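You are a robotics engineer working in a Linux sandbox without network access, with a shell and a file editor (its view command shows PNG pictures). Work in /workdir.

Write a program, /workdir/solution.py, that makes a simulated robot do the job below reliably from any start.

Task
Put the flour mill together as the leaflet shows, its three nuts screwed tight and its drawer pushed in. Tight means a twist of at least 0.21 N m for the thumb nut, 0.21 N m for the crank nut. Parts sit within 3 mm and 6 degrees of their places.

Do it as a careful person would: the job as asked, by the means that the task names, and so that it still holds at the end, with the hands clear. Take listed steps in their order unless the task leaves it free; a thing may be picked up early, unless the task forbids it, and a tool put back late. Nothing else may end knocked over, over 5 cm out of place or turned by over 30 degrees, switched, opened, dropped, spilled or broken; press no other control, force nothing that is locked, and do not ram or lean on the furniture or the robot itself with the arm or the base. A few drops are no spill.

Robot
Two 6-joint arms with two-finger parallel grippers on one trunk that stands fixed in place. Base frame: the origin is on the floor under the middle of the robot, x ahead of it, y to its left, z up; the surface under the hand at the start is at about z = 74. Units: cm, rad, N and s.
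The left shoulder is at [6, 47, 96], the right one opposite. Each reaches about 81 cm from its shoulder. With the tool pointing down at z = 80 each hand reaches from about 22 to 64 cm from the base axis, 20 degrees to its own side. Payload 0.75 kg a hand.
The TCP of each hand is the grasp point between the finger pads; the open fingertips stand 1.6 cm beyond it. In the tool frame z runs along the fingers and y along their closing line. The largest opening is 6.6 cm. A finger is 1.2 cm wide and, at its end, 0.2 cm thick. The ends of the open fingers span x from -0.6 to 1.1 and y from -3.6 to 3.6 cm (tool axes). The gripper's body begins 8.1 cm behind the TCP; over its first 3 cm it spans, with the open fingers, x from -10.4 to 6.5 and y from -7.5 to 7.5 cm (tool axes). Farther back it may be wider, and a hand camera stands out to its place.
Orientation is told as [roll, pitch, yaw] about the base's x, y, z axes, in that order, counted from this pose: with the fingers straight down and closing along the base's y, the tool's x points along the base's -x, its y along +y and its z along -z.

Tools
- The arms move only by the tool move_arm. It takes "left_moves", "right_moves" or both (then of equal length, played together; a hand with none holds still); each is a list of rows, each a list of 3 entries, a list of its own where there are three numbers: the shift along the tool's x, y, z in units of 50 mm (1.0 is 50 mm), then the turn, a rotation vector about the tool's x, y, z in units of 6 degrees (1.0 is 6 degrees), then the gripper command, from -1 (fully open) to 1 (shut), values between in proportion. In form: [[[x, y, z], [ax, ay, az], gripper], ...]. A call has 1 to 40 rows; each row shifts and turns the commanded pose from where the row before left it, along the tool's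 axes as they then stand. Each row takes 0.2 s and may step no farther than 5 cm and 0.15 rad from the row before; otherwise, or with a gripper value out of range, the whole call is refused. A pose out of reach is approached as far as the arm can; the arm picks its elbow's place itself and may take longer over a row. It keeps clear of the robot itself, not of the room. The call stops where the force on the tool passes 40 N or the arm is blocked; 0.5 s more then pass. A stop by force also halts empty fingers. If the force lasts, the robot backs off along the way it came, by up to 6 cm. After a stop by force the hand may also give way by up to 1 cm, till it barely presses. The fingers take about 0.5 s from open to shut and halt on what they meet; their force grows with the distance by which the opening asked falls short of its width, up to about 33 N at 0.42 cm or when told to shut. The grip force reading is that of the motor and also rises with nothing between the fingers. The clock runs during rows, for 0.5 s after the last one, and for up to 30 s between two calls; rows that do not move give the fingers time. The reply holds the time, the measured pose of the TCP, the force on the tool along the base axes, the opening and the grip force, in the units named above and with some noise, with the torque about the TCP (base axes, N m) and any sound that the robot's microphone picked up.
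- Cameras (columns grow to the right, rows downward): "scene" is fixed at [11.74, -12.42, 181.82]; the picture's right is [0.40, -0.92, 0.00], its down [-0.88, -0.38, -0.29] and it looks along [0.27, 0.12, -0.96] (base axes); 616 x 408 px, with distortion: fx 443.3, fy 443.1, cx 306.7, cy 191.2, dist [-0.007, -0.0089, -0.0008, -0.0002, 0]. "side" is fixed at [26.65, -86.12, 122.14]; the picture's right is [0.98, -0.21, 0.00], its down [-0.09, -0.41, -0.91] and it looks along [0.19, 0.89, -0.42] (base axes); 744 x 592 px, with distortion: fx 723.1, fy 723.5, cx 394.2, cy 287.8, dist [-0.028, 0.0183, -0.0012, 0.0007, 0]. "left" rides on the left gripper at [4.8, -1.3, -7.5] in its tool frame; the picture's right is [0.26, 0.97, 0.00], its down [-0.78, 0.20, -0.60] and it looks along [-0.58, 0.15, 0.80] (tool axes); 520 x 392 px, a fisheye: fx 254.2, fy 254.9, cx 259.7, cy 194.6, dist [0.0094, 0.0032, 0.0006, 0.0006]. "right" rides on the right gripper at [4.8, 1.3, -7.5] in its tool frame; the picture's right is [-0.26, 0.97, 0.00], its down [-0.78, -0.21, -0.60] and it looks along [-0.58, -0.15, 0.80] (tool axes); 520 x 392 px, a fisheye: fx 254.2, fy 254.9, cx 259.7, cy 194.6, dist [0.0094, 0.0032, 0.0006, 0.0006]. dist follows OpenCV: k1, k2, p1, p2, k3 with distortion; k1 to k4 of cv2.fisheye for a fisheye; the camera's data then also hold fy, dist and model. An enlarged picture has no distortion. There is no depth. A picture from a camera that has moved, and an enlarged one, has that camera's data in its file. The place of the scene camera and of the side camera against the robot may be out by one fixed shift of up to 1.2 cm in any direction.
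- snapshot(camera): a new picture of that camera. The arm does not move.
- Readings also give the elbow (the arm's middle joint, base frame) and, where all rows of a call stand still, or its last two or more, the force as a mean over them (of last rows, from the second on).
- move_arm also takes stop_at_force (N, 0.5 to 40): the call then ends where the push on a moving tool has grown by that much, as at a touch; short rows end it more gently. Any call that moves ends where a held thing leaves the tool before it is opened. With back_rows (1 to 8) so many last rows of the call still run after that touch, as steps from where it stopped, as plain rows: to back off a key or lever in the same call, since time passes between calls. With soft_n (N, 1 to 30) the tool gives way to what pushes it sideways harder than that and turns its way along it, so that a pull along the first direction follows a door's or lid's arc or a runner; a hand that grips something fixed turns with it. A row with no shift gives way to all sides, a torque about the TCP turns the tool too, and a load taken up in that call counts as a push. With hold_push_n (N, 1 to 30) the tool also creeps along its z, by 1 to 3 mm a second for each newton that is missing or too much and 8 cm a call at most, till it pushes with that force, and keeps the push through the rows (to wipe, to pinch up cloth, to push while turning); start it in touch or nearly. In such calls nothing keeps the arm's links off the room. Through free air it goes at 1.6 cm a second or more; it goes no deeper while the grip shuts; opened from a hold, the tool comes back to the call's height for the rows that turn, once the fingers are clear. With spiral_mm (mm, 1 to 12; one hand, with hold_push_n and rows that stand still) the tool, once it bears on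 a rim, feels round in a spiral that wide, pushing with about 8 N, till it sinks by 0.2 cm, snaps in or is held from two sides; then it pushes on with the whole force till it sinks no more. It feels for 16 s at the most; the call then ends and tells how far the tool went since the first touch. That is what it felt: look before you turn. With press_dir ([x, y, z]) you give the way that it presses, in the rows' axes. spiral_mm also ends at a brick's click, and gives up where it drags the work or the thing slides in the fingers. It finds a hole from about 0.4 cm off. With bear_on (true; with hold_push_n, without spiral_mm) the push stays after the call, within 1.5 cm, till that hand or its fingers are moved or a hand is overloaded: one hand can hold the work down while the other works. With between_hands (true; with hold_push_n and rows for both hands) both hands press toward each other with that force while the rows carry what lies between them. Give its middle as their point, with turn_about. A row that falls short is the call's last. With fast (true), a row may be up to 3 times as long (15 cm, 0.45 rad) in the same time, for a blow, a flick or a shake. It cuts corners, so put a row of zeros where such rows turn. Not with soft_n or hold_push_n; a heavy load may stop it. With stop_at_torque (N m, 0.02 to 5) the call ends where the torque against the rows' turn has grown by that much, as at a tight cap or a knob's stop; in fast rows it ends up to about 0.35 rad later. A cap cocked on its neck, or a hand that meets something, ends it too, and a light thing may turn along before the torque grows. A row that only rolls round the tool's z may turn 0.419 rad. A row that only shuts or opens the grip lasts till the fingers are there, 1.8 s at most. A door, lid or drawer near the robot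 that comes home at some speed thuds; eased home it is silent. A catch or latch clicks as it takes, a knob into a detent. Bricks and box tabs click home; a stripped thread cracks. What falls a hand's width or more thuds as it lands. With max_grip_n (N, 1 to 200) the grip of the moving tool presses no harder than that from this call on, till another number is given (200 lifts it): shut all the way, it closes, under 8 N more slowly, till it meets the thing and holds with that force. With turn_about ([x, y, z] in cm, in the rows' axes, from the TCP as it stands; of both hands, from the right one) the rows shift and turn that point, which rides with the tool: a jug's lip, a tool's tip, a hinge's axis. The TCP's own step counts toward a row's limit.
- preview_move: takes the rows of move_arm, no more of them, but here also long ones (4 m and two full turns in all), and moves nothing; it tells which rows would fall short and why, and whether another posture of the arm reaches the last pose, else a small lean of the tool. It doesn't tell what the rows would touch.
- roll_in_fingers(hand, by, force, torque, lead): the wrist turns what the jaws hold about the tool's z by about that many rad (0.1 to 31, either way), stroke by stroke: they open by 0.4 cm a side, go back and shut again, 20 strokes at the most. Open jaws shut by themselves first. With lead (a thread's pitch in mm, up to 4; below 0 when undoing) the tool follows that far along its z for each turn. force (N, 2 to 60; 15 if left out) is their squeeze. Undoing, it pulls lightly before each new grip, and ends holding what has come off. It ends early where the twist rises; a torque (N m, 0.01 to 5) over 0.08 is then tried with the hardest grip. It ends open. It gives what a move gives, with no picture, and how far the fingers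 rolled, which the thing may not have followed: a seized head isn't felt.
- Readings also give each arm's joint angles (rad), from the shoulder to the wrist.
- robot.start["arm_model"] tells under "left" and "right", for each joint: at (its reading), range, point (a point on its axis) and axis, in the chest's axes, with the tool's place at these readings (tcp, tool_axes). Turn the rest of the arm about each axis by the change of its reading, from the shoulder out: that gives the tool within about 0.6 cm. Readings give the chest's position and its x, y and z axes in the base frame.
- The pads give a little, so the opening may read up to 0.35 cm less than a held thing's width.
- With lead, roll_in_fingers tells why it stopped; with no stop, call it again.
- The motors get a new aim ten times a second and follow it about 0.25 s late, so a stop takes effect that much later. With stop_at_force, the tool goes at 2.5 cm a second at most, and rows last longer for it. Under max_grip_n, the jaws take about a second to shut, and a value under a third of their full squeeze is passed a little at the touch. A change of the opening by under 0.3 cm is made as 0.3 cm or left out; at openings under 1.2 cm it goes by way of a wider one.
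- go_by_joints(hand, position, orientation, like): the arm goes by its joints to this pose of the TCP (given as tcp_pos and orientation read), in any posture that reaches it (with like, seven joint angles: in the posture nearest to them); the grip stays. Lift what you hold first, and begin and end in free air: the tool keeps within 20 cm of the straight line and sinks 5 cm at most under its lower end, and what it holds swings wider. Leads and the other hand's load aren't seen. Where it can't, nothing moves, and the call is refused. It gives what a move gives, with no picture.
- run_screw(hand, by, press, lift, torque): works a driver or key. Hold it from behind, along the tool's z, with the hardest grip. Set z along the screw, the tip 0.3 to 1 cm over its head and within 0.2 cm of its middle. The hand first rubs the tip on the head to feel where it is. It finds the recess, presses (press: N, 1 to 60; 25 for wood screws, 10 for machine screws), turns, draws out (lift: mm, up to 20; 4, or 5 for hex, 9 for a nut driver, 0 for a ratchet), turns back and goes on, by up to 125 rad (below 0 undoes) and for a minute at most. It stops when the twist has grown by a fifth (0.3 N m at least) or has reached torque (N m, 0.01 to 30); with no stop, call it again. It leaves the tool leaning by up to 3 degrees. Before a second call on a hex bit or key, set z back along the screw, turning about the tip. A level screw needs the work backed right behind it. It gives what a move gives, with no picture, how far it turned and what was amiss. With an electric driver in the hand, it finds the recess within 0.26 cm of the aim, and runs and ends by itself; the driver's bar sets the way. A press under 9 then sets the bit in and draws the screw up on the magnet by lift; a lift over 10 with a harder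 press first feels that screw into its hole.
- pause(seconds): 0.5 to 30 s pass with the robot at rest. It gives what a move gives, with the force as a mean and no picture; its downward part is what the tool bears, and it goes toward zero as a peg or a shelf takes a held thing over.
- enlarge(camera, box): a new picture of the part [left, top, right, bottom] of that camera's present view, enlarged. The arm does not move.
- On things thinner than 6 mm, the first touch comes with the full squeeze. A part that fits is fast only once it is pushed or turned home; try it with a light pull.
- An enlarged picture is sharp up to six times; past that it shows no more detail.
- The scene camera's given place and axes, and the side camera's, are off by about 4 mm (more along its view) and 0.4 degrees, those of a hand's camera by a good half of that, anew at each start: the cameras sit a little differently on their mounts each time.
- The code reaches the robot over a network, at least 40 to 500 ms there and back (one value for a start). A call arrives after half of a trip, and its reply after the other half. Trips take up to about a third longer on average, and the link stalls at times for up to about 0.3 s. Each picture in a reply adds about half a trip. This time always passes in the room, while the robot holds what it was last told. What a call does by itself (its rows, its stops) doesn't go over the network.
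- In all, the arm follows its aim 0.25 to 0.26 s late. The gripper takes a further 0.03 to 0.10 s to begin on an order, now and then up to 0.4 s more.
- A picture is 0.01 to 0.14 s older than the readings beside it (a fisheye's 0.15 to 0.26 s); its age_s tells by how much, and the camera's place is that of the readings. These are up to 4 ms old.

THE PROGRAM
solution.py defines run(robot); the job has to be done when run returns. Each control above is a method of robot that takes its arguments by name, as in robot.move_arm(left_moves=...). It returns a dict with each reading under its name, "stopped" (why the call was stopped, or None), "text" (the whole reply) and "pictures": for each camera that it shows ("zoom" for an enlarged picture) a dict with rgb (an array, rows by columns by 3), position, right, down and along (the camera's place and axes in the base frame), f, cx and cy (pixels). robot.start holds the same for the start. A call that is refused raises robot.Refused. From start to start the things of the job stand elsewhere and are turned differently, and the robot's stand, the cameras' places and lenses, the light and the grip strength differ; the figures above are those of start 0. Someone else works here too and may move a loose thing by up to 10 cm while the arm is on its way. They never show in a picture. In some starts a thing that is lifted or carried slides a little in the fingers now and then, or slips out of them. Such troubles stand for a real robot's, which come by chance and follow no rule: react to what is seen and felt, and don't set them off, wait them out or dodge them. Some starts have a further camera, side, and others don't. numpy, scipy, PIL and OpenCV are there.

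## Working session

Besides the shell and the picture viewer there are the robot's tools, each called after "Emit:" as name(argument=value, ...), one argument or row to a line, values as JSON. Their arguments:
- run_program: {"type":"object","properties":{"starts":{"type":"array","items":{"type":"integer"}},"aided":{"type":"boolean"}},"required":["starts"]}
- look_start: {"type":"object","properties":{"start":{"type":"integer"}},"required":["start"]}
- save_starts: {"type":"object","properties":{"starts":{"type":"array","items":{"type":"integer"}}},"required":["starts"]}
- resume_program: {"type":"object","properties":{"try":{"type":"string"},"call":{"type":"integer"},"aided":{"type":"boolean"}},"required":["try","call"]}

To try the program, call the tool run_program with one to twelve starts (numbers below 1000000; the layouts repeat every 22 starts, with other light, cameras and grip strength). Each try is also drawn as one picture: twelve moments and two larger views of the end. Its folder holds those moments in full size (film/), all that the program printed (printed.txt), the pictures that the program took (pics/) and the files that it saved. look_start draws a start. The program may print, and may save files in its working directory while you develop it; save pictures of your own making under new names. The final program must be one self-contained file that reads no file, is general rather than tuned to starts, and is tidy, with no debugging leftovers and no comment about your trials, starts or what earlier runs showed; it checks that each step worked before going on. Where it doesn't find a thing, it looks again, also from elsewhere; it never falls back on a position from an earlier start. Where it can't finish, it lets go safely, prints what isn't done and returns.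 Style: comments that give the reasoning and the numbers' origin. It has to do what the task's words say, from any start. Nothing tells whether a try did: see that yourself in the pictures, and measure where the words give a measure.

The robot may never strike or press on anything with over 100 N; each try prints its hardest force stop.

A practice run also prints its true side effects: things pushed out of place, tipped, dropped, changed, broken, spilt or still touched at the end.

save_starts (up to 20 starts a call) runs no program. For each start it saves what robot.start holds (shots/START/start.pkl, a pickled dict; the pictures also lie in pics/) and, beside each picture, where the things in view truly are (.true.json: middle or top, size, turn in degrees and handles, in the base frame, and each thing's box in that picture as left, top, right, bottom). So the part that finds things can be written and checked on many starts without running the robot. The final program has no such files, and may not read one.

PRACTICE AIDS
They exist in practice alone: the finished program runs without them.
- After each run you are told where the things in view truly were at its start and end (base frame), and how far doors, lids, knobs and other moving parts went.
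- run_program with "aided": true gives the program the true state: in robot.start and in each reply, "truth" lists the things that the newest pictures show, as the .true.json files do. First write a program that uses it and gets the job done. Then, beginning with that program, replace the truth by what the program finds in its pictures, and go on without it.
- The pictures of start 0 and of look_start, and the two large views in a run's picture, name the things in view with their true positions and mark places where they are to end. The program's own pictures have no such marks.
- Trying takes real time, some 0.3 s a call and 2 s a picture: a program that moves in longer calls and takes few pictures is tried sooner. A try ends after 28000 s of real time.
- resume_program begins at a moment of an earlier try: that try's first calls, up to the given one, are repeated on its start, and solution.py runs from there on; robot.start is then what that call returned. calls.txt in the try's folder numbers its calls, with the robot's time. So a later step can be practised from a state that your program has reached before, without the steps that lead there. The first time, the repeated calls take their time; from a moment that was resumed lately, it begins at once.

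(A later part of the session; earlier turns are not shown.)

```bash
cd /workdir; for s in 89 92 104; do echo "== $s"; awk '/##### drawer/{f=1} f' runs/053_start$s/log.txt | grep -v '   fit' | cut -c1-200 | head -60; done; grep -n "def drawer_mesh" -A14 src/40_shapes.py; grep -n "def base_mesh" -A25 src/40_shapes.py
```

```text
== 89
##### drawer clock 2212.1 cpu 156
== saved 1277 drawer clock 2212.1
  take drawer right (90,35 toll 0.0) -1.71 0 0
  gate 9.5
      over [ 0.07  0.04 10.26] [ 0.15 -0.26 -0.29]
      over [-0.07  0.14  9.93] [ 0.46 -0.1  -0.79]
      sink 9.93 -> 9.63 push 0 [-0.14  0.08  9.59] [ 0.7  -0.12 -1.37] [0.4, 4.4, 0.9]
      sink 9.59 -> 9.29 push 0 [-0.05  0.01  9.25] [ 0.11  0.25 -0.37] [-2.5, -10.1, 1.2]
      sink 9.25 -> 7.75 push 0 [-0.56 -0.23  8.87] [-0.36  0.97 -0.1 ] [-8.4, -13.7, 2.2]
      sink 8.87 -> 7.37 push 2 [-0.64 -0.3   8.82] [-0.09  1.85  0.66] [-15.4, -18.0, 3.6]
      sink 8.82 -> 7.32 push 3 [-0.65 -0.27  8.72] [0.5  2.03 1.15] [-17.1, -14.7, 4.3]
      sink 8.72 -> 7.22 push 4 [-0.72 -0.02  8.32] [1.52 3.06 1.6 ] [-14.3, -0.8, -5.3]
      sink 8.32 -> 6.82 push 6 [-0.67  0.4   7.12] [3.28 4.73 2.68] [-16.6, -13.0, 0.8]
      sink 7.12 -> 5.62 push 6 [-0.73  0.59  5.73] [3.69 4.84 2.58] [-16.7, -10.0, 1.9]
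      sink 5.73 -> 4.30 push 3 [-1.18  0.17  5.79] [1.15 3.55 1.49] [-17.9, -18.0, 4.3]
!! the drawer is forced off its way call 1312 clock 2267.1
      truth: flour drawer [36.2, 4.6, 77.5] yaw -81.0 tilt 2
drawer: the drawer is forced off its way; trying again
!! the drawer is not seen in the hand call 1320 clock 2276.9
      truth: flour drawer [31.5, 2.9, 77.2] yaw -85.0 tilt 1
drawer: the drawer is not seen in the hand; trying again
!! the drawer is not seen in the hand call 1327 clock 2285.4
      truth: flour drawer [31.5, 3.3, 77.4] yaw -85.0 tilt 1
drawer: the drawer is not seen in the hand; trying again
!! the drawer is not seen in the hand call 1334 clock 2294.1
drawer: the drawer is not seen in the hand; trying again
!! the drawer is not seen in the hand call 1341 clock 2302.8
drawer: the drawer is not seen in the hand; trying again
!! the drawer is not seen in the hand call 1348 clock 2311.5
drawer: the drawer is not seen in the hand; trying again
!! the drawer is not seen in the hand call 1355 clock 2320.2
drawer: the drawer is not seen in the hand; trying again
!! the drawer is not seen in the hand call 1362 clock 2328.9
Stopped: the drawer is not seen in the hand. Not done: drawer.
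      sink 0.78 -> 0.48 push 0 [0.13 0.01 0.52] [ 0.05 -0.18  0.59] [-2.7, -3.2, 2.4]
      sink 0.52 -> 0.22 push 0 [0.24 0.1  0.44] [ 0.69 -0.46  0.46] [1.7, 0.4, 4.5]
!! the drawer is not where it was call 1377 clock 2353.1
      truth: flour drawer [33.3, -3.4, 76.2] yaw 1.0 tilt 0
calls 1378 clock 2359.9 cpu 178
== 92
##### drawer clock 1853.5 cpu 119
== saved 1191 drawer clock 1853.5
  aside drawer [39.99 -8.99] -135 0
  take drawer right (90,35 toll 0.0) -0.69 0 0
      sink 0.82 -> 0.52 push 0 [0.07 0.1  0.54] [ 0.35 -0.36  0.12] [0.9, 0.8, 2.3]
      sink 0.54 -> 0.24 push 0 [-0.   -0.03  0.11] [ 0.11 -0.21 -0.17] [-1.9, -3.8, 2.2]
      sink 0.11 -> -0.19 push 0 [ 0.   -0.   -0.02] [ 0.07 -0.18 -0.15] [-5.1, -9.9, 7.1]
      sink -0.02 -> -0.32 push 0 [ 0.07  0.08 -0.02] [ 0.06 -0.17  0.08] [-6.3, -10.0, 6.3]
  take drawer left (90,30 toll 0.1) -2.24 0 0
  gate 9.5
      sink 10.60 -> 10.25 push 0 [ 0.04  0.13 10.15] [ 0.03 -0.35 -0.14] [-4.0, 5.5, 1.1]
      over [-0.1   0.04  9.59] [ 0.03 -0.24 -0.18]
      sink 9.59 -> 9.29 push 0 [-0.13  0.01  9.35] [ 0.05 -0.24 -0.18] [-4.5, 5.2, 1.2]
      sink 9.35 -> 9.05 push 0 [ 0.01 -0.12  9.17] [ 0.07 -0.35 -0.19] [-4.0, 5.3, 0.6]
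      sink 9.17 -> 7.67 push 0 [ 0.03 -0.31  8.97] [-1.02 -0.64 -1.23] [-20.9, 19.7, 12.5]
      sink 8.97 -> 7.47 push 2 [-0.05 -0.34  8.82] [-1.21 -1.13 -1.53] [-23.9, 23.6, 12.3]
      sink 8.82 -> 7.32 push 3 [-0.11 -0.39  8.38] [-0.59 -1.95 -2.  ] [-21.1, 18.9, 9.6]
      sink 8.38 -> 6.88 push 4 [ 0.11 -0.38  7.64] [-0.04 -3.4  -2.46] [-20.5, 17.6, 5.9]
      sink 7.64 -> 6.14 push 4 [ 0.37 -0.39  7.08] [-0.05 -3.65 -2.65] [-21.7, 17.0, 4.4]
      sink 7.08 -> 5.58 push 4 [ 0.53 -0.42  6.64] [-0.   -4.38 -2.79] [-21.0, 15.6, 4.3]
      sink 6.64 -> 5.14 push 6 [ 0.8  -0.32  5.99] [ 0.53 -4.89 -3.05] [-20.9, 15.2, 2.1]
      sink 5.99 -> 4.49 push 6 [ 0.97 -0.25  5.43] [ 0.38 -5.44 -3.04] [-21.9, 15.1, 1.6]
!! the drawer is forced off its way call 1258 clock 1959.6
      truth: flour mill base [51.8, 4.4, 83.5] yaw -100.0 tilt 0
      truth: flour drawer [42.1, 7.4, 77.7] yaw -118.0 tilt 2
      truth: bushing [51.8, 4.4, 80.7] yaw -46.0 tilt 0
      truth: bushing [51.8, 4.3, 91.4] yaw 98.0 tilt 1
      truth: spindle [51.8, 4.3, 87.7] yaw 166.0 tilt 1
      truth: cone burr [51.8, 4.4, 83.8] yaw 76.0 tilt 1
      truth: burr housing [51.8, 4.3, 83.1] yaw -99.0 tilt 0
      truth: hopper [51.7, 4.3, 87.3] yaw 77.0 tilt 0
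      truth: spacer [52.7, 9.9, 86.0] yaw 95.0 tilt 0
      truth: spacer [50.8, -1.2, 86.0] yaw 173.0 tilt 0
      truth: bridge bar [51.8, 4.4, 90.9] yaw -100.0 tilt 0
      truth: crank [50.7, -0.6, 95.3] yaw -102.0 tilt 1
      truth: thumb nut [50.9, -1.1, 92.1] yaw 58.0 tilt 0
      truth: thumb nut [52.8, 9.9, 92.1] yaw -26.0 tilt 0
      truth: crank nut [51.7, 4.2, 95.7] yaw 128.0 tilt 1
drawer: the drawer is forced off its way; trying again
      sink 0.89 -> 0.59 push 0 [-0.12  0.12  0.4 ] [-0.13 -0.28  0.38] [3.2, -3.3, -0.2]
      sink 0.40 -> 0.10 push 0 [-0.14  0.11  0.01] [-0.09 -0.19  0.21] [-3.5, 4.8, 2.6]
      sink 0.01 -> -0.29 push 0 [-0.05 -0.06 -0.11] [-0.47 -0.5   0.39] [-3.1, 4.6, 5.0]
      sink -0.11 -> -0.41 push 0 [-0.03 -0.09 -0.11] [-0.52 -0.5   0.39] [-3.4, 4.0, 7.1]
  take drawer left (90,30 toll 0.1) -2.61 0 0
  gate 9.5
      over [-0.09  0.18 10.82] [ 0.11 -0.05  0.02]
      over [-0.07 -0.05 10.43] [ 0.03  0.01 -0.09]
      sink 10.43 -> 10.13 push 0 [-0.08 -0.05 10.04] [0.11 0.07 0.01] [-4.0, 5.9, 1.6]
      sink 10.04 -> 9.74 push 0 [0.05 0.05 9.74] [ 0.2  -0.1   0.11] [-4.1, 5.6, 0.8]
      sink 9.74 -> 9.44 push 0 [ 0.01 -0.07  9.48] [ 0.11 -0.07  0.05] [-4.1, 5.9, 1.5]
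      sink 9.48 -> 9.18 push 0 [-0.   -0.04  9.22] [ 0.19 -0.04 -0.  ] [-5.4, 6.1, 1.6]
      sink 9.22 -> 7.72 push 0 [ 0.47 -0.33  8.99] [-1.   -0.29 -0.54] [-16.5, 15.0, 6.9]
      sink 8.99 -> 7.49 push 2 [ 0.47 -0.32  8.88] [-0.61 -1.02 -1.19] [-21.5, 17.1, 9.7]
      sink 8.88 -> 7.38 push 3 [ 0.47 -0.32  8.76] [-0.26 -1.86 -1.83] [-22.3, 16.9, 8.8]
      sink 8.76 -> 7.26 push 4 [ 0.55 -0.25  8.24] [ 0.45 -3.41 -2.39] [-22.0, 15.8, 5.7]
      sink 8.24 -> 6.74 push 4 [ 0.76 -0.25  7.86] [ 0.68 -3.97 -2.48] [-21.7, 13.7, 4.3]
      sink 7.86 -> 6.36 push 6 [ 0.98 -0.17  7.11] [ 1.33 -5.45 -3.13] [-20.4, 9.2, 1.3]
      sink 7.11 -> 5.61 push 6 [ 1.11 -0.13  6.67] [ 1.32 -5.93 -3.3 ] [-20.2, 10.2, 2.2]
!! the drawer is forced off its way call 1313 clock 2032.2
      truth: flour mill base [53.1, 3.8, 83.5] yaw -92.0 tilt 0
== 104
##### drawer clock 2773.6 cpu 208
== saved 1385 drawer clock 2773.6
  take drawer right (90,30 toll 0.1) -2.1 0 0
  gate 9.5
      sink 10.57 -> 10.25 push 0 [ 0.14 -0.   10.24] [-0.22 -0.17  0.62] [-0.2, -0.4, -6.0]
      over [0.04 0.13 9.81] [-0.1  -0.42  0.14]
      sink 9.81 -> 9.51 push 0 [-0.26  0.19  9.47] [ 0.13 -0.27 -0.8 ] [1.2, 4.1, -0.8]
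      sink 9.47 -> 9.17 push 0 [-0.13  0.18  9.18] [ 0.08 -0.47 -0.84] [-1.5, -3.0, 0.5]
      sink 9.18 -> 7.68 push 0 [-0.56  0.09  9.  ] [-0.34  1.25 -0.15] [-9.2, -8.4, 2.8]
      sink 9.00 -> 7.50 push 2 [-0.59  0.01  8.93] [-0.18  1.98  0.22] [-15.0, -10.2, 4.9]
      sink 8.93 -> 7.43 push 3 [-0.78  0.06  8.88] [0.33 2.85 0.33] [-18.2, -7.1, 2.6]
      sink 8.88 -> 7.38 push 4 [-0.78  0.11  8.68] [1.03 4.09 1.08] [-17.5, -5.1, 0.1]
      sink 8.68 -> 7.18 push 6 [-0.99  0.33  8.13] [1.86 5.2  1.42] [-20.5, -8.8, -0.5]
!! the drawer is forced off its way call 1418 clock 2844.0
      truth: flour mill base [44.7, -11.7, 83.5] yaw -100.0 tilt 0
      truth: flour drawer [34.0, -9.5, 77.9] yaw -91.0 tilt 2
      truth: bushing [44.7, -11.8, 80.7] yaw -114.0 tilt 0
      truth: bushing [44.8, -11.7, 91.4] yaw -25.0 tilt 1
      truth: spindle [44.7, -11.7, 87.7] yaw 169.0 tilt 1
      truth: cone burr [44.7, -11.7, 83.8] yaw -11.0 tilt 1
      truth: burr housing [44.7, -11.7, 83.1] yaw -100.0 tilt 0
      truth: hopper [44.7, -11.7, 87.3] yaw 135.0 tilt 0
      truth: spacer [45.7, -6.2, 86.0] yaw -52.0 tilt 0
      truth: bridge bar [44.8, -11.7, 90.9] yaw -100.0 tilt 0
      truth: crank [45.4, -6.8, 95.3] yaw 83.0 tilt 1
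      truth: thumb nut [45.6, -6.2, 92.1] yaw -69.0 tilt 0
      truth: crank nut [44.8, -11.6, 95.7] yaw 123.0 tilt 1
drawer: the drawer is forced off its way; trying again
  gate 9.5
      sink 10.61 -> 10.25 push 0 [ 0.05 -0.   10.15] [0.14 0.13 0.14] [-3.3, -7.0, 1.5]
      over [0.15 0.02 9.75] [ 0.2  -0.24  0.08]
      sink 9.75 -> 9.45 push 0 [-0.23 -0.04  9.44] [0.22 0.27 0.09] [-3.3, -7.4, 1.3]
      sink 9.44 -> 9.14 push 0 [-0.28  0.12  9.09] [0.24 0.19 0.2 ] [-3.1, -5.9, 1.0]
      sink 9.09 -> 7.59 push 0 [-0.82  0.03  8.96] [-0.25  1.45 -0.3 ] [-8.4, -3.9, 3.4]
      sink 8.96 -> 7.46 push 2 [-0.84  0.    8.9 ] [ 0.13  2.39 -0.04] [-11.7, 0.3, 5.3]
      sink 8.90 -> 7.40 push 3 [-0.86 -0.01  8.87] [0.3  2.87 0.21] [-16.3, -6.3, 3.7]
      sink 8.87 -> 7.37 push 4 [-0.92  0.14  8.47] [1.45 4.07 1.08] [-19.0, -8.1, 1.8]
      sink 8.47 -> 6.97 push 6 [-1.18  0.42  7.82] [2.34 5.74 1.4 ] [-17.7, 0.4, -4.6]
!! the drawer is forced off its way call 1438 clock 2876.5
      truth: flour mill base [45.3, -11.5, 83.5] yaw -103.0 tilt 0
      truth: flour drawer [34.8, -8.7, 77.9] yaw -94.0 tilt 3
      truth: bushing [45.3, -11.6, 80.7] yaw -118.0 tilt 0
      truth: bushing [45.4, -11.5, 91.4] yaw -25.0 tilt 1
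      truth: spindle [45.3, -11.5, 87.7] yaw 166.0 tilt 1
      truth: cone burr [45.3, -11.6, 83.8] yaw -14.0 tilt 1
      truth: burr housing [45.3, -11.5, 83.1] yaw -104.0 tilt 0
      truth: hopper [45.3, -11.5, 87.3] yaw 131.0 tilt 0
      truth: spacer [46.7, -6.1, 86.0] yaw -56.0 tilt 0
      truth: spacer [44.1, -16.9, 86.0] yaw -133.0 tilt 0
      truth: bridge bar [45.4, -11.6, 90.9] yaw -103.0 tilt 0
      truth: crank [46.3, -6.6, 95.3] yaw 79.0 tilt 1
      truth: thumb nut [46.6, -6.1, 92.1] yaw -73.0 tilt 0
      truth: crank nut [45.4, -11.4, 95.7] yaw 119.0 tilt 1
drawer: the drawer is forced off its way; trying again
  gate 9.5
      sink 10.53 -> 10.25 push 0 [-0.02 -0.04 10.25] [ 0.22 -0.07  0.34] [-3.6, -8.9, 1.5]
      over [0.01 0.03 9.86] [ 0.19 -0.35  0.75]
      sink 9.86 -> 9.56 push 0 [0.03 0.02 9.57] [ 0.19 -0.53  0.62] [-0.8, 1.6, 0.4]
      sink 9.57 -> 9.27 push 0 [0.07 0.02 9.3 ] [ 0.19 -0.63  0.54] [-1.0, -1.1, 1.5]
      sink 9.30 -> 9.05 push 0 [0.04 0.02 8.95] [ 0.2  -0.79  0.32] [0.3, 1.4, 2.4]
94:def drawer_mesh():
95-    """The knob points along -y; the origin is under the middle of the whole length."""
96-    outer, inner = rectangle(5.8, 9.09, y=1.505), rectangle(4.86, 8.62, y=1.27)
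97-    mesh = Mesh().loft([at_height(*level) for level in
98-                        ((0 * outer, 0), (outer, 0), (outer, 4.19), (inner, 4.19), (inner, 0.49), (0 * inner, 0.49))])
99-    mesh.prism(rectangle(6.8, 0.77, y=-3.425), 0, 4.4)
100-    return mesh.lathe([(0.48, 0), (0.48, 0.9), (1.0, 1.17), (1.0, 2.22), (0, 2.22)], n=24,
101-                      place=pose((0, -3.81, 2.4), rot((math.pi / 2, 0, 0))))
102-
103-
104-def board_mesh():
105-    return Mesh().prism(rectangle(25, 22, 0.4), 0, 2.0, bevel=0.1, creases=False)
106-
107-
108-def leaflet_mesh():
10:def base_mesh():
11-    """The studs stand on the x axis; the drawer's opening faces -y."""
12-    mesh = Mesh().prism(rectangle(17, 12.4, 0.4), 0, 1.2, bevel=0.12, creases=False)
13-    mesh.prism(rectangle(15, 11.2, 0.4), 5.8, PLATE_TOP)
14-    mesh.prism(rectangle(6.1, 0.8, y=4.8), 1.2, 5.8, edges=False)
15-    for side in (-1, 1):
16-        mesh.prism(rectangle(3.96, 10.4, x=side * 5.02), 1.2, 5.8)
17-        mesh.lathe([(0.3, PLATE_TOP), (0.3, STUD_TOP - 0.2), (0.17, STUD_TOP), (0, STUD_TOP)],
18-                   side * STUD_X, n=20, creases=False)
19-        mesh.mark(rectangle(1.75, 0.6, y=side * 1.78), PLATE_TOP)
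20-    return mesh.mark(circle(0.83), PLATE_TOP)
21-
22-
23-def bushing_mesh():
24-    return Mesh().lathe([(0.53, 0), (0.745, 0), (0.8, 0.055), (0.8, 1.05), (1.3, 1.05), (1.3, 1.82),
25-                         (1.22, 1.9), (0.61, 1.9), (0.53, 1.82), (0.53, 0)])
26-
27-
28-def spindle_mesh():
29-    mesh = Mesh().lathe([(0, 0), (0.4, 0), (0.5, 0.1), (0.5, 1.8), (1.0, 1.8), (1.0, 2.37), (0, 2.37)], n=24)
30-    mesh.prism(rectangle(1.1, 1.1), 2.37, 4.8)
31-    mesh.lathe([(0.495, 4.8), (0.495, 12.6), (0, 12.6)], n=24)
32-    mesh.prism(rectangle(0.62, 0.62), 12.6, 14.37)
33-    return mesh.lathe([(0.29, 14.37), (0.29, 15.3), (0.17, 15.5), (0, 15.5)], n=20, creases=False)
34-
35-
```

```bash
cd /workdir; cat src/60_world.py; cat dev/lib.py dev/sol_whole.py; cat /tmp/t4.py
```

```text
# ---------------------------------------------------------------------------
# Seeing: fitting the shapes to pictures, and keeping track of everything
# ---------------------------------------------------------------------------

def search(picture, points, directions, T, root):
    """The twist, within the prior whose root is given, at which the edges match the picture best.

    All shifts in the picture are tried at once, for a few steps along the two ways in which the
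    prior changes the outline most.
    """
    pixels, normals = in_picture(picture, T, points, directions)
    flow = np.stack([pixel_slopes(picture, T, points, np.tile(axis, (len(points), 1))) @ root
                     for axis in np.eye(2)], 1)
    shift = flow.mean(0)
    spread = shift @ shift.T + np.eye(2)
    _, size, modes = np.linalg.svd(np.einsum("nk,nkj->nj", normals, flow - shift), full_matrices=False)
    size /= math.sqrt(len(points))
    reach = min(3.5 * math.sqrt(np.linalg.eigvalsh(spread)[1]), 0.6 * picture.width)
    if reach < 5 and size[0] < 1.5:
        return np.zeros(6), 1
    shrink = int(np.clip(max(reach / 30, size[0] / 4, size[1] / 2) + 1, 1, max(1, pixels.std(0).min() / 6)))
    counts = [min(int(2.5 * s / (2.0 * shrink) + 0.5), most) for s, most in zip(size, (7, 2))]
    few = slice(None, None, len(points) // 200 + 1)
    best = -np.inf, None
    for a, b in itertools.product(*[np.linspace(-2.5, 2.5, 2 * n + 1) if n else (0,) for n in counts]):
        trial, turned = in_picture(picture, T @ twist(root @ (a * modes[0] + b * modes[1])), points, directions)
        trial += pixels.mean(0) - trial.mean(0)
        scores, steps = slide_scores(picture, trial[few], turned[few], reach, shrink)
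        grid = np.stack(np.meshgrid(steps, steps), -1)
        scores = scores - 0.003 * (a * a + b * b + (grid @ np.linalg.inv(spread) * grid).sum(-1))
        if scores.max() > best[0]:
            best = scores.max(), trial + grid.reshape(-1, 2)[scores.argmax()]
    x = np.zeros(6)
    A = flow.reshape(-1, 6) / (shrink * math.sqrt(len(points) / 20))
    for _ in range(3):
        rest = best[1] - picture.project(apply(T @ twist(root @ x), points))
        x += np.linalg.solve(A.T @ A + np.eye(6), A.T @ rest.ravel() / (shrink * math.sqrt(len(points) / 20)) - x)
    return root @ x, shrink


Match = collections.namedtuple("Match", "twist slopes surprise support oddness count")


def fit(picture, mesh, T, prior, screens):
    """Fit a mesh, expected at T in the camera's axes. None if too little of it is in view."""
    root = np.linalg.cholesky(prior + np.diag(sigmas(0.003, 0.01) ** 2))
    scale = picture.f / norm(apply(T, mesh.middle))          # pixels to the cm
    spacing = float(np.clip(0.1 * scale, 2.0, 5.0))
    points, directions = outline(picture, mesh, T, screens, spacing)
    if len(points) < 20:
        return None
    x, shrink = search(picture, points, directions, T, root)
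    fine = max(0.8, 0.012 * scale)                           # the shapes are good to about 0.12 mm
    stiffness = np.linalg.inv(root @ root.T)
    for sigma in np.geomspace(max(2.0 * shrink, 2.2 * fine), fine, 4):
        start = T @ twist(x)
        points, directions = outline(picture, mesh, start, screens, spacing)
        if len(points) < 20:
            return None
        pixels, normals = in_picture(picture, start, points, directions)
        offsets, clearness = picture.edges_across(pixels, normals, max(4.0, 3 * sigma))
        J, change = pixel_slopes(picture, start, points, normals), np.zeros(6)
        for _ in range(4):
            found, sure = snap(offsets, clearness, J @ change, sigma)
            # Neighbours err alike: all points together count as 30 independent ones at most.
            weights = sure * min(0.3, 30 / (sure.sum() + 1e-9)) / min(sigma, 2 * fine) ** 2
            H, g = J.T @ (J * weights[:, None]), J.T @ (weights * found)
            change = np.linalg.solve(H + stiffness, g - stiffness @ x)
        before, x = x, untwist(twist(x) @ twist(change))
    values, vectors = np.linalg.eigh(root.T @ H @ root)
    values = np.sqrt(np.maximum(values, 1e-9))
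    A = (vectors * values).T @ np.linalg.inv(root)
    surprise = A @ (x - change) + (vectors / values).T @ root.T @ g
    return Match(x, A, surprise, float(sure.mean()), math.sqrt(x @ stiffness @ x), len(points))


def merit(match):
    """The share of the edges that were found, less a toll for a pose that is far from the expected one."""
    return match.support - 0.03 * max(0.0, match.oddness - 3.5)


class Thing(Frame):
    def __init__(self, belief, kind, mesh):
        super().__init__(belief, None, np.eye(4), np.ones(6))
        self.kind, self.mesh, self.cloud = kind, mesh, mesh.cloud(0.45)
        self.known = False
        self.fell = False         # so it may lie on any side
        self.not_at = []          # poses at which a close look has not found it
        self.support = 0.0        # the share of its edges that the last picture showed
        self.tightness = 0.0      # of a nut


class Camera(Frame):
    def __init__(self, belief, name, data, arm=None):
        self.name, self.lens, self.arm = name, Picture(data), arm
        if arm:
            self.told = inverse(shifted(chain(arm.q)[0], arm.shoulder)) @ self.lens.told
            super().__init__(belief, arm, self.told, sigmas((0.16, 0.16, 0.3), 0.25))
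        else:
            super().__init__(belief, None, self.lens.told, sigmas((0.6, 0.6, 0.9), 0.45))


ON_TABLE = sigmas((0.02, 0.02, 0.01), (0.05, 0.05, 0.1))


class World:
    def __init__(self, robot):
        self.robot, self.belief = robot, Belief()
        self.arms = [Arm(robot, self.belief, side) for side in ("left", "right")]
        self.cameras = {name: Camera(self.belief, name, data, next((a for a in self.arms if a.side == name), None))
                        for name, data in robot.start["pictures"].items()}
        self.things, self.base = [], None
        self.table = None                 # the hull of all that has been seen to stand on it
        self.fence = np.zeros((0, 3))     # beyond it stand other people's things

    def add(self, kind, mesh):
        self.things.append(Thing(self.belief, kind, mesh))
        return self.things[-1]

    def absorb(self, part):
        """A part that sits for good becomes a piece of the mill."""
        self.base.mesh = self.base.mesh.joined(part.mesh, part.local)
        self.base.cloud = np.concatenate([self.base.cloud, apply(part.local, part.cloud)])
        self.things.remove(part)

    def all(self, kind):
        return [thing for thing in self.things if thing.kind == kind]

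    def loose(self):
        return [thing for thing in self.things if thing.parent is None and KINDS[thing.kind].holds]

    def missing(self):
        return [thing for thing in self.things if not thing.known]

    def on_table(self, points, margin=2.0):
        return (points @ self.table.equations[:, :2].T + self.table.equations[:, 2]).max() < margin

    def other(self, arm):
        return self.arms[arm is self.arms[0]]

    def shoot(self, name, points=None, border=0.0):
        """A new picture; given points in the room, an enlargement of where they are (None if out of view)."""
        camera = self.cameras[name]
        lens = camera.lens
        for arm in self.arms:
            arm.settle()
        if points is None:
            data = self.robot.snapshot(camera=name)["pictures"][name]
        else:
            seen = apply(inverse(camera.pose), points)
            pixels = lens.project(seen)
            inside = (seen[:, 2] > 0) & lens.holds(pixels, 0)
            if inside.sum() < 5:
                return None
            pad = border * lens.f / np.linalg.norm(seen[inside], axis=1).min() + 2
            low, high = pixels[inside].min(0) - pad, pixels[inside].max(0) + pad
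            half = np.maximum((high - low) / 2, lens.height / 12)   # sharp up to six times
            box = np.clip([(low + high) / 2 - half, (low + high) / 2 + half], 0, (lens.width, lens.height))
            if lens.model == "fisheye" and half.max() > 150:  # hardly larger than the whole picture
                return self.shoot(name)
            data = self.robot.enlarge(camera=name, box=[int(round(v)) for v in box.ravel()])["pictures"]["zoom"]
        picture = Picture(data)
        picture.camera = camera
        if camera.arm:
            camera.arm.read(picture.told @ inverse(camera.told))
        return picture

    def screens(self, camera, thing):
        """The triangles of all that may hide the thing, in the camera's axes."""
        view = inverse(camera.pose)
        middle = apply(view @ thing.pose, thing.mesh.middle)
        pieces = [(t.mesh, t.pose) for t in self.things if t.known and t is not thing]
        for arm in self.arms:
            pieces.append((finger_mesh(round(arm.gap, 2)), arm.pose))
            if arm is not camera.arm:
                pieces += [(arm.palm, arm.pose), (link_mesh(arm.q), pose(arm.shoulder))]
        triangles = [apply(view, SHELF.triangles)] if camera.pose[0, 3] < SHELF_X + 2 else [np.zeros((0, 3, 3))]
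        for mesh, T in pieces:
            centre = apply(view @ T, mesh.middle)
            share = np.clip(centre @ middle / (middle @ middle), 0, 1)
            if norm(centre - share * middle) < mesh.radius + thing.mesh.radius + 2:
                triangles.append(apply(view @ T, mesh.triangles))
        return np.concatenate(triangles)

    def match(self, picture, thing, wider=None):
        T, J = thing.seen_from(picture.camera)
        prior = J @ self.belief.cov @ J.T
        if wider is not None:
            prior = prior + thing.wander(wider)
        return fit(picture, thing.mesh, T, prior, self.screens(picture.camera, thing))

    def see(self, picture, thing, moves=()):
        """Take in what the picture shows of the thing. False if it is not there, None if out of view.

        `moves` are spreads, ever wider, by which it may have moved unseen. One of them is taken
        where it explains the picture clearly better.
        """
        best, moved = self.match(picture, thing) if picture else None, None
        if best is None:
            return None
        for spread in moves:
            if merit(best) > 0.68:    # as good as it gets
                break
            other = self.match(picture, thing, spread)
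            if other and merit(other) > merit(best) + 0.05:
                best, moved = other, spread
        if merit(best) < 0.36:     # a glimpse of an edge proves nothing
            return False if best.count > 60 else None
        if moved is not None:
            thing.loosen(moved)
        self.accept(picture, thing, best)
        return True

    def accept(self, picture, thing, match):
        self.belief.update(match.slopes @ thing.seen_from(picture.camera)[1], match.surprise, np.eye(6))
        thing.support = match.support

    def close_up(self, name, *things, border=0.8):
        return self.shoot(name, np.concatenate([apply(t.pose, t.cloud[::5]) for t in things]), border)

    def look(self, name, thing, moves=(), border=0.8):
        return self.see(self.close_up(name, thing, border=border), thing, moves)

    def set_camera(self, arm):
        """Learn how the hand's camera sits on its mount from where it sees the fingers."""
        camera = self.cameras[arm.side]
        for opening in (WIDEST, 3.0):
            arm.grip(opening)
            picture = self.shoot(arm.side, apply(arm.pose, block((-1, 1.3), (-opening / 2 - 0.7, opening / 2 + 0.7), (-1.5, 1.6))))
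            T = inverse(camera.local)
            J = np.zeros((6, len(self.belief.cov)))
            J[:, camera.index] = -adjoint(camera.local)
            match = fit(picture, finger_mesh(round(arm.gap, 2), -2.5), T, J @ self.belief.cov @ J.T, None)
            if match and match.support > 0.3:
                self.belief.update(match.slopes @ J, match.surprise, np.eye(6))
"""Development: loads src/*.py into one namespace, with logging hooks."""
import glob, os, pickle, sys, time, json
for _f in sorted(glob.glob('/workdir/src/*.py')): exec(compile(open(_f).read(),_f,'exec'))
np.set_printoptions(precision=2,suppress=True,linewidth=200)
cv2.setNumThreads(1)
NAMES={'flour mill base':'base','bushing':'bushing','spindle':'spindle','cone burr':'burr','burr housing':'housing','hopper':'hopper','spacer':'spacer','bridge bar':'bridge','crank':'crank','thumb nut':'thumb nut','crank nut':'crank nut','flour drawer':'drawer','mill parts board':'board'}
def true_pose(t):
    T=flat(t['centre'][0],t['centre'][1],t['foot_top_z'][0],t['yaw']*DEG)
    if 'leaflet' in t['name'] and 'size' in t: T=T@pose((0,-1.4,0))
    return T@pose((-4.89,0,0)) if t['name']=='crank' else T
def draw(pic,items,gamma=0.6):
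    im=np.uint8(255*(pic.rgb/255.)**gamma).copy()
    for px,col in items:
        for x,y in px: cv2.circle(im,(int(round(x*16)),int(round(y*16))),10,col,-1,cv2.LINE_AA,4)
    return im
class Counted:
    """Counts calls, keeps the newest truth."""
    def __init__(s,robot,n=0): s._r=robot; s.n=n; s.start=robot.start; s.Refused=robot.Refused; s.truth={}; s.clock=0
    def __getattr__(s,name):
        if name.startswith('_') or name in('seen','last_truth'): raise AttributeError(name)
        f=getattr(s._r,name)
        def call(**kw):
            s.n+=1; r=f(**kw); s.clock=r.get('clock',s.clock)
            if 'truth' in r: s.last_truth=r['truth']
            return r
        return call
    def __getstate__(s): return dict(n=s.n,start=None,truth={},clock=s.clock,seen=s.__dict__.get('seen',[]))
LOG=dict(fits=[],pic=None,n=0,robot=None,items=[],text=[])
_fit=fit
def flush():
    if LOG['pic'] is not None and LOG['items']:
        os.makedirs('ov',exist_ok=True); im=draw(LOG['pic'],LOG['items'])
        for k,t in enumerate(LOG['text']): cv2.putText(im,t,(3,12+13*k),0,0.42,(255,0,255),1,cv2.LINE_AA)
        cv2.imwrite('ov/%04d.jpg'%LOG['n'],im[...,::-1])
    LOG['items']=[]; LOG['text']=[]
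def prior_key(name): return LOG['n'],name
def fit(picture,mesh,T,prior,screens):
    t0=time.process_time(); m=_fit(picture,mesh,T,prior,screens)
    if LOG['robot'] is None: return m
    if picture is not LOG['pic']: flush(); LOG['pic']=picture; LOG['n']=LOG['robot'].n
    name=getattr(mesh,'name','fingers')
    if m is None: return m
    T1=T@twist(m.twist); p,d=outline(picture,mesh,T1,screens,5)
    if LOG.get('last')==prior_key(name) and LOG['items'] and m.support<LOG['sup']+0.04 and norm(T[:3,3]-LOG['T'][:3,3])<0.01: return m
    LOG['T']=T
    LOG['items'].append((picture.project(apply(T1,p)),(0,255,0) if m.support>0.3 else (255,0,0)))
    LOG['text'].append('%d %s sup %.2f odd %.1f'%(LOG['n'],name,m.support,m.oddness))
    print('   fit %d %-9s %s f%4d sup %.2f odd %.1f n %4d d'%(LOG['n'],name,picture.camera.name[:2],picture.f,m.support,m.oddness,m.count),np.r_[m.twist[:3]*10,m.twist[3:]/DEG].round(1),'%.2fs'%(time.process_time()-t0))
    LOG['last']=prior_key(name); LOG['sup']=m.support
    if m.support>0.25 and LOG.get('keep'):
        os.makedirs('fits',exist_ok=True)
        if picture.camera.arm: pickle.dump(dict(name=name,T=T1,prior=prior,screens=None if screens is None else screens.astype(np.float32),pic={k:getattr(picture,k) for k in ('f','fy','centre','model','dist','told')},png=cv2.imencode('.jpg',picture.rgb,[1,97])[1]),open('fits/%04d_%s.pkl'%(LOG['n'],name.replace(' ','')),'wb'))
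    return m
import atexit; atexit.register(flush)
def save(world,tag,**more):
    flush(); os.makedirs('state',exist_ok=True); n=world.robot.n
    pickle.dump((world,more),open('state/%04d_%s.pkl'%(n,tag),'wb')); print('== saved',n,tag,'clock',world.robot.clock)
def load(path,robot):
    world,more=pickle.load(open(path,'rb')); r=world.robot; r._r=robot; r.start=robot.start; r.Refused=robot.Refused; LOG['robot']=r
    for a in world.arms: a.take(robot.start) if a.side+'_tcp_pos' in robot.start else None
    return world,more
def show_truth(world,*things):
    tr=world.robot.snapshot(camera='side' if 'side' in world.cameras else 'scene').get('truth',[])
    for th in things:
        c=apply(th.pose,th.mesh.middle); cand=[t for t in tr if NAMES.get(t['name'])==th.kind]
        if not cand: print('   truth: no',th.kind); continue
        t=min(cand,key=lambda t:norm(c-t['centre'])); print('   truth',th.kind,t['centre'],'yaw',t['yaw'],'tilt',t['tilt'],'| belief',c,'yaw %.1f tilt %.1f'%(yaw_of(th.pose)/DEG,lean_of(th.pose)/DEG))

def note(*args):
    if args and isinstance(args[-1],World):
        w=args[-1]; tell_truth(); print(*args[:-1],'clock',getattr(w.robot,'clock',0),'cpu %.0f'%time.process_time(),flush=True)
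        if isinstance(w.robot,Counted): save(w,args[1].replace(' ','_'))
    else: print(*args,flush=True)
_add=World.add
def _named(self,kind,mesh):
    mesh.name=kind; return _add(self,kind,mesh)
World.add=_named
_joined=Mesh.joined
def _j(self,other,T):
    m=_joined(self,other,T); m.name='mill'; return m
Mesh.joined=_j
NAMES['flour mill leaflet']='leaflet'
def truth_find(w,truth=None):
    """Stand-in for find_all."""
    if w.things and all(t.known for t in w.things): return
    if truth is None:
        park(w,*[a for a in w.arms if not a.held])
        truth=w.robot.snapshot(camera='scene')['truth']
    truth=[t for t in truth if t['name'] in NAMES]
    if not w.things:
        if isinstance(w.robot,Counted): truth+=[t for t in w.robot.start['truth'] if t['name'] in NAMES and t['name'] not in [u['name'] for u in truth]]
        for t in truth: w.add(NAMES[t['name']],KINDS[NAMES[t['name']]].mesh())
        w.base=w.all('base')[0]
        if not w.all('leaflet'):
            b=[t for t in truth if NAMES[t['name']]=='base'][0]; w.add('leaflet',leaflet_mesh())
            truth.append(dict(name='flour mill leaflet',centre=[b['centre'][0]+17,b['centre'][1]-19,0],foot_top_z=[74,0],yaw=-90,tilt=0))
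    for th in w.things:
        if th.known: continue
        c=[t for t in truth if NAMES[t['name']]==th.kind and not any(o.known and norm(o.pose[:3,3]-true_pose(t)[:3,3])<1 for o in w.all(th.kind)) and t['foot_top_z'][0]<77]
        if not c or c[0]['tilt']>10: raise Trouble('truth: %s is lost %s'%(th.kind,c))
        th.reset(None,true_pose(c[0]),sigmas((.3,.3,.01),(.05,.05,1.5))); th.known=True
    if w.table is None: w.table=ConvexHull(np.concatenate([apply(t.pose,t.cloud)[:,:2] for t in w.things if t.kind!='leaflet']+[[(w.base.pose[0,3]+dx,w.base.pose[1,3]-60) for dx in (-15,10)]]))
if 'find_all' not in globals(): find_all=truth_find
def tell_truth():
    r=LOG['robot']
    if r is None or not hasattr(r,'seen'): return
    for t in r.__dict__.get('last_truth',[]):
        if t['name'] in NAMES and not any(u['name']==t['name'] and norm(np.subtract(u['centre'],t['centre']))<0.3 and abs(u['tilt']-t['tilt'])<3 for u in r.seen):
            print('      truth:',t['name'],t['centre'],'yaw',t['yaw'],'tilt',t['tilt'])
    r.seen=[u for u in r.seen if u['name'] not in [t['name'] for t in r.__dict__.get('last_truth',[])]]+r.__dict__.get('last_truth',[])
def _trouble(s,*a):
    Exception.__init__(s,*a); r=LOG['robot']
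    if r is not None and 'out of the' not in a[0]: print('!!',a[0],'call',r.n,'clock',r.clock,flush=True); tell_truth()
Trouble.__init__=_trouble
def whole(robot):
    r=Counted(robot); LOG['robot']=r; r.seen=list(robot.start.get('truth',[])); t0=time.process_time()
    logged(r,lambda:lib_run(r))
def logged(r,f):
    import traceback
    out=sys.stdout; sys.stdout=open('log.txt','w',buffering=1); t0=time.process_time()
    try: f()
    except BaseException: traceback.print_exc(file=sys.stdout)
    flush(); print('calls',r.n,'clock',r.clock,'cpu %.0f'%(time.process_time()-t0)); sys.stdout.close(); sys.stdout=out
    print(*[l[:150] for l in open('log.txt').read().splitlines() if not l.startswith('   fit')][-2:],sep='\n')
lib_run=run
def _hold_repr(h):
    z=h.hand[:3,2]; tilt=math.acos(np.clip(-z[2],-1,1)); head=math.atan2(z[1],z[0]) if tilt>0.01 else 0
    return '(%d,%d%s toll %.1f)'%(round(head/DEG),round(tilt/DEG),'' if h.hand[2,0]<0.01 else ' up',h.toll)
Hold.__repr__=_hold_repr
Thing.fell=False; Thing.not_at=[]
import sys; sys.path.insert(0,'/workdir/dev')
import lib
run=lib.whole
import sys; sys.path.insert(0,'/workdir/dev')
from dry import *
import dry as D
def real(path):
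    w,_=pickle.load(open(path,'rb')); r=Fake(None); w.robot=r
    for a in w.arms: a.robot=r
    D.W['w']=w; D.W['seed']=999; return w
if __name__=='__main__':
    w=real('runs/052_start88/state/0206_first_spacer.pkl')
    f=Fitting(w,STEPS[4]); f.thing=f.choose()
    arm,turn=fetch(w,f.thing,*f.course,f.fold); way=f.way_for(arm,turn)
    goal=way.hand_at(11.44+2.5); space=Space(w,arm); load=apply(arm.held.local,arm.held.cloud)
    print(arm.q, arm.need(goal), goal[:3,3], way.is_open(0,13.94))
    for T in (arm.pose,goal):
        print([(l,round(r,2)) for l,p,r in ways_out(arm,space,T,arm.gap,load)])
    try: route(w,arm,goal); print('ok')
    except Trouble as e: print(e)
```

```bash
cd /workdir; for s in 90 93 95 98 99 105; do echo "== $s"; awk '/##### drawer/{f=1} f' runs/053_start$s/log.txt | grep -v '   fit' | awk '/gate 9.5/{f=1} f' | cut -c1-130 | head -18; done
```

```text
== 90
  gate 9.5
      over [-0.13  0.15  9.99] [ 0.34 -0.32 -0.81]
      over [ 0.13 -0.02  9.67] [ 0.36 -0.32 -0.9 ]
      sink 9.67 -> 9.37 push 0 [ 0.11 -0.09  9.42] [-0.13  0.33 -0.14] [-3.3, -6.8, 1.7]
      sink 9.42 -> 9.12 push 0 [ 0.24 -0.09  9.2 ] [-0.12  0.16 -0.04] [-2.1, -5.2, 1.8]
      sink 9.20 -> 7.70 push 0 [ 0.16 -0.02  7.83] [0.04 0.14 0.09] [-2.2, -6.3, 0.8]
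      sink 7.83 -> 6.33 push 0 [ 0.18 -0.07  6.69] [-0.13  0.44  0.17] [-3.4, -5.3, 1.0]
      sink 6.69 -> 5.19 push 0 [ 0.15 -0.05  5.3 ] [-0.09  0.28  0.15] [-4.0, -5.5, 1.3]
      sink 5.30 -> 4.30 push 0 [ 0.14 -0.02  4.41] [0.06 0.17 0.14] [-4.3, -6.8, 0.6]
   seat [ 0.14 -0.08  4.36] [-0.05  0.15  0.29]
   check drawer 0.11 -0.08 4.53 4.3 1
   drawer 2.0 True [ 0.04  0.01 -0.04]
   crank right 176 15
      behind -0.2990780925874477
   crank right 16 0
      behind 0.11634649648387038
The mill is put together.
calls 1252 clock 2310.5 cpu 154
== 93
  gate 9.5
      sink 10.70 -> 10.25 push 0 [-0.   -0.   10.23] [-0.47  0.45  0.26] [-2.6, -4.9, 1.1]
      over [-0.01 -0.02  9.93] [-0.33  0.31 -0.07]
      over [ 0.03 -0.    9.7 ] [-0.69  0.46  0.06]
      sink 9.70 -> 9.40 push 0 [0.09 0.03 9.26] [-0.58  0.31  0.1 ] [-3.3, -4.5, 1.5]
      sink 9.26 -> 7.76 push 0 [-0.03  0.02  7.64] [0.04 0.19 0.03] [-4.2, -5.7, 1.3]
      sink 7.64 -> 6.14 push 0 [-0.01  0.    6.03] [ 0.01  0.33 -0.03] [-2.6, -6.6, 1.9]
      sink 6.03 -> 4.53 push 0 [-0.02  0.01  4.42] [ 0.26  0.14 -0.04] [-3.6, -5.8, 2.5]
   seat [ 0.08 -0.02  4.02] [ 0.01 -0.01 -0.14]
   check drawer 0.09 -0.03 3.89 0.8 0
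   drawer 2.0 True [-0.02  0.08  0.02]
   crank right 177 0
      behind -1.0602393727778414
      behind 1.0097875658132844
      behind -0.4913524987302584
   crank right 5 0
      behind -0.7993790891503254
The mill is put together.
== 95
  gate 9.5
      over [ 0.06  0.08 10.08] [0.4  0.25 0.59]
      over [0.16 0.11 9.76] [0.57 0.18 1.2 ]
      sink 9.76 -> 9.46 push 0 [-0.12 -0.06  9.42] [ 0.16  0.21 -0.36] [-2.4, 5.4, 1.7]
      sink 9.42 -> 9.12 push 0 [ 0.03 -0.01  9.06] [ 0.04  0.16 -0.19] [-3.2, 5.4, 1.7]
      sink 9.06 -> 7.56 push 0 [ 0.   -0.11  7.65] [0.03 0.31 0.03] [-3.4, 4.3, 2.7]
      sink 7.65 -> 6.15 push 0 [-0.11 -0.14  6.04] [ 0.17  0.21 -0.11] [-4.4, 5.4, 1.8]
      sink 6.04 -> 4.54 push 0 [-0.11 -0.07  4.45] [ 0.18  0.01 -0.06] [-4.4, 5.1, 1.5]
   seat [-0.11 -0.11  4.12] [ 0.18  0.01 -0.07]
   check drawer -0.07 -0.04 4.18 0.6 -1
   drawer 2.0 True [-0.    0.06 -0.05]
The mill is put together.
calls 1118 clock 1724.6 cpu 139
== 98
  gate 9.5
      over [-0.1   0.01 10.16] [-0.05 -0.27 -0.23]
      over [-0.02  0.05  9.74] [-0.05  0.02 -0.03]
      sink 9.74 -> 9.44 push 0 [0.08 0.02 9.51] [-0.21  0.11  0.23] [4.4, 1.7, -3.0]
      sink 9.51 -> 9.21 push 0 [0.01 0.03 9.28] [-0.11 -0.1  -0.02] [3.0, 0.9, -5.1]
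      sink 9.28 -> 7.78 push 0 [ 0.02 -0.04  7.71] [0.06 0.08 0.19] [2.9, 1.1, 2.6]
      sink 7.71 -> 6.21 push 0 [0.12 0.11 6.16] [-0.14  0.03  0.22] [-5.7, -4.5, 1.4]
      sink 6.16 -> 4.66 push 0 [0.13 0.12 4.61] [-0.28  0.06  0.3 ] [-5.6, -4.6, 1.6]
      sink 4.61 -> 4.30 push 0 [0.13 0.11 4.29] [-0.28  0.06  0.31] [-7.4, -5.3, 2.3]
   seat [0.11 0.12 4.12] [-0.   -0.03  0.15]
   check drawer 0.1 -0.07 4.32 4.9 0
   drawer 2.0 True [-0.02  0.1  -0.02]
   crank right 177 22
      behind -1.6218113431678929
      behind -0.3604093653845817
   crank left 21 0
      behind 0.32451514129193926
The mill is put together.
== 99
  gate 9.5
      sink 10.67 -> 10.25 push 0 [ 0.13  0.11 10.19] [-0.1  -0.13  0.28] [-2.6, -5.2, 1.7]
      over [0.11 0.08 9.83] [-0.24 -0.34  0.21]
      sink 9.83 -> 9.53 push 0 [-0.03 -0.16  9.53] [-0.23 -0.34  0.21] [-2.3, -6.6, 2.4]
      sink 9.53 -> 9.23 push 0 [-0.   -0.12  9.17] [-0.03 -0.29 -0.06] [0.2, -0.7, 0.9]
      sink 9.17 -> 7.67 push 0 [0.   0.01 7.87] [-0.14 -0.24  0.18] [-4.1, -6.4, 1.9]
      sink 7.87 -> 6.37 push 0 [ 0.01 -0.02  6.46] [-0.29 -0.16  0.06] [-2.4, -5.8, 2.3]
      sink 6.46 -> 4.96 push 0 [-0.05 -0.14  4.91] [-0.31 -0.25  0.01] [-4.2, -6.9, 2.0]
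      sink 4.91 -> 4.30 push 0 [-0.09 -0.1   4.27] [0.1  0.2  0.03] [-3.6, -4.4, 2.1]
   seat [-0.01 -0.04  4.18] [-0.08 -0.28  0.01]
   check drawer 0.04 -0.11 4.25 4.8 0
   drawer 2.0 True [-0.05 -0.23 -0.04]
   drawer 5.0 True [-0.04 -0.23 -0.05]
   drawer 9.0 True [-0.04  0.05  0.  ]
   crank right -178 -30
      behind 0.11286428135458432
   crank right -30 0
      behind 0.5536981452088172
== 105
  gate 9.5
      over [-0.07  0.09  9.97] [ 0.8   0.45 -0.79]
      over [ 0.05 -0.05  9.81] [-0.14 -0.03 -0.21]
      sink 9.81 -> 9.51 push 0 [-0.   -0.03  9.53] [-0.26 -0.03 -0.22] [-3.2, -9.2, 2.1]
      sink 9.53 -> 9.23 push 0 [ 0.07 -0.1   9.16] [-0.27 -0.08 -0.13] [-2.6, -7.3, 0.6]
      sink 9.16 -> 7.66 push 0 [ 0.01 -0.05  7.62] [-0.16  0.03 -0.02] [-4.1, -9.7, 0.3]
      sink 7.62 -> 6.12 push 0 [ 0.06 -0.05  6.14] [-0.17  0.02 -0.01] [-4.2, -8.9, 1.8]
      sink 6.14 -> 4.64 push 0 [ 0.04 -0.09  4.64] [-0.29  0.07 -0.11] [-4.7, -9.1, 1.1]
      sink 4.64 -> 4.30 push 0 [-0.01 -0.01  4.31] [-0.29  0.08 -0.12] [-4.8, -8.5, 0.7]
   seat [ 0.05 -0.08  4.14] [-0.09 -0.23  0.44]
   check drawer 0.05 -0.09 4.27 4.5 0
   drawer 2.0 True [-0.03  0.01 -0.04]
The mill is put together.
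calls 1228 clock 1786.8 cpu 146
```

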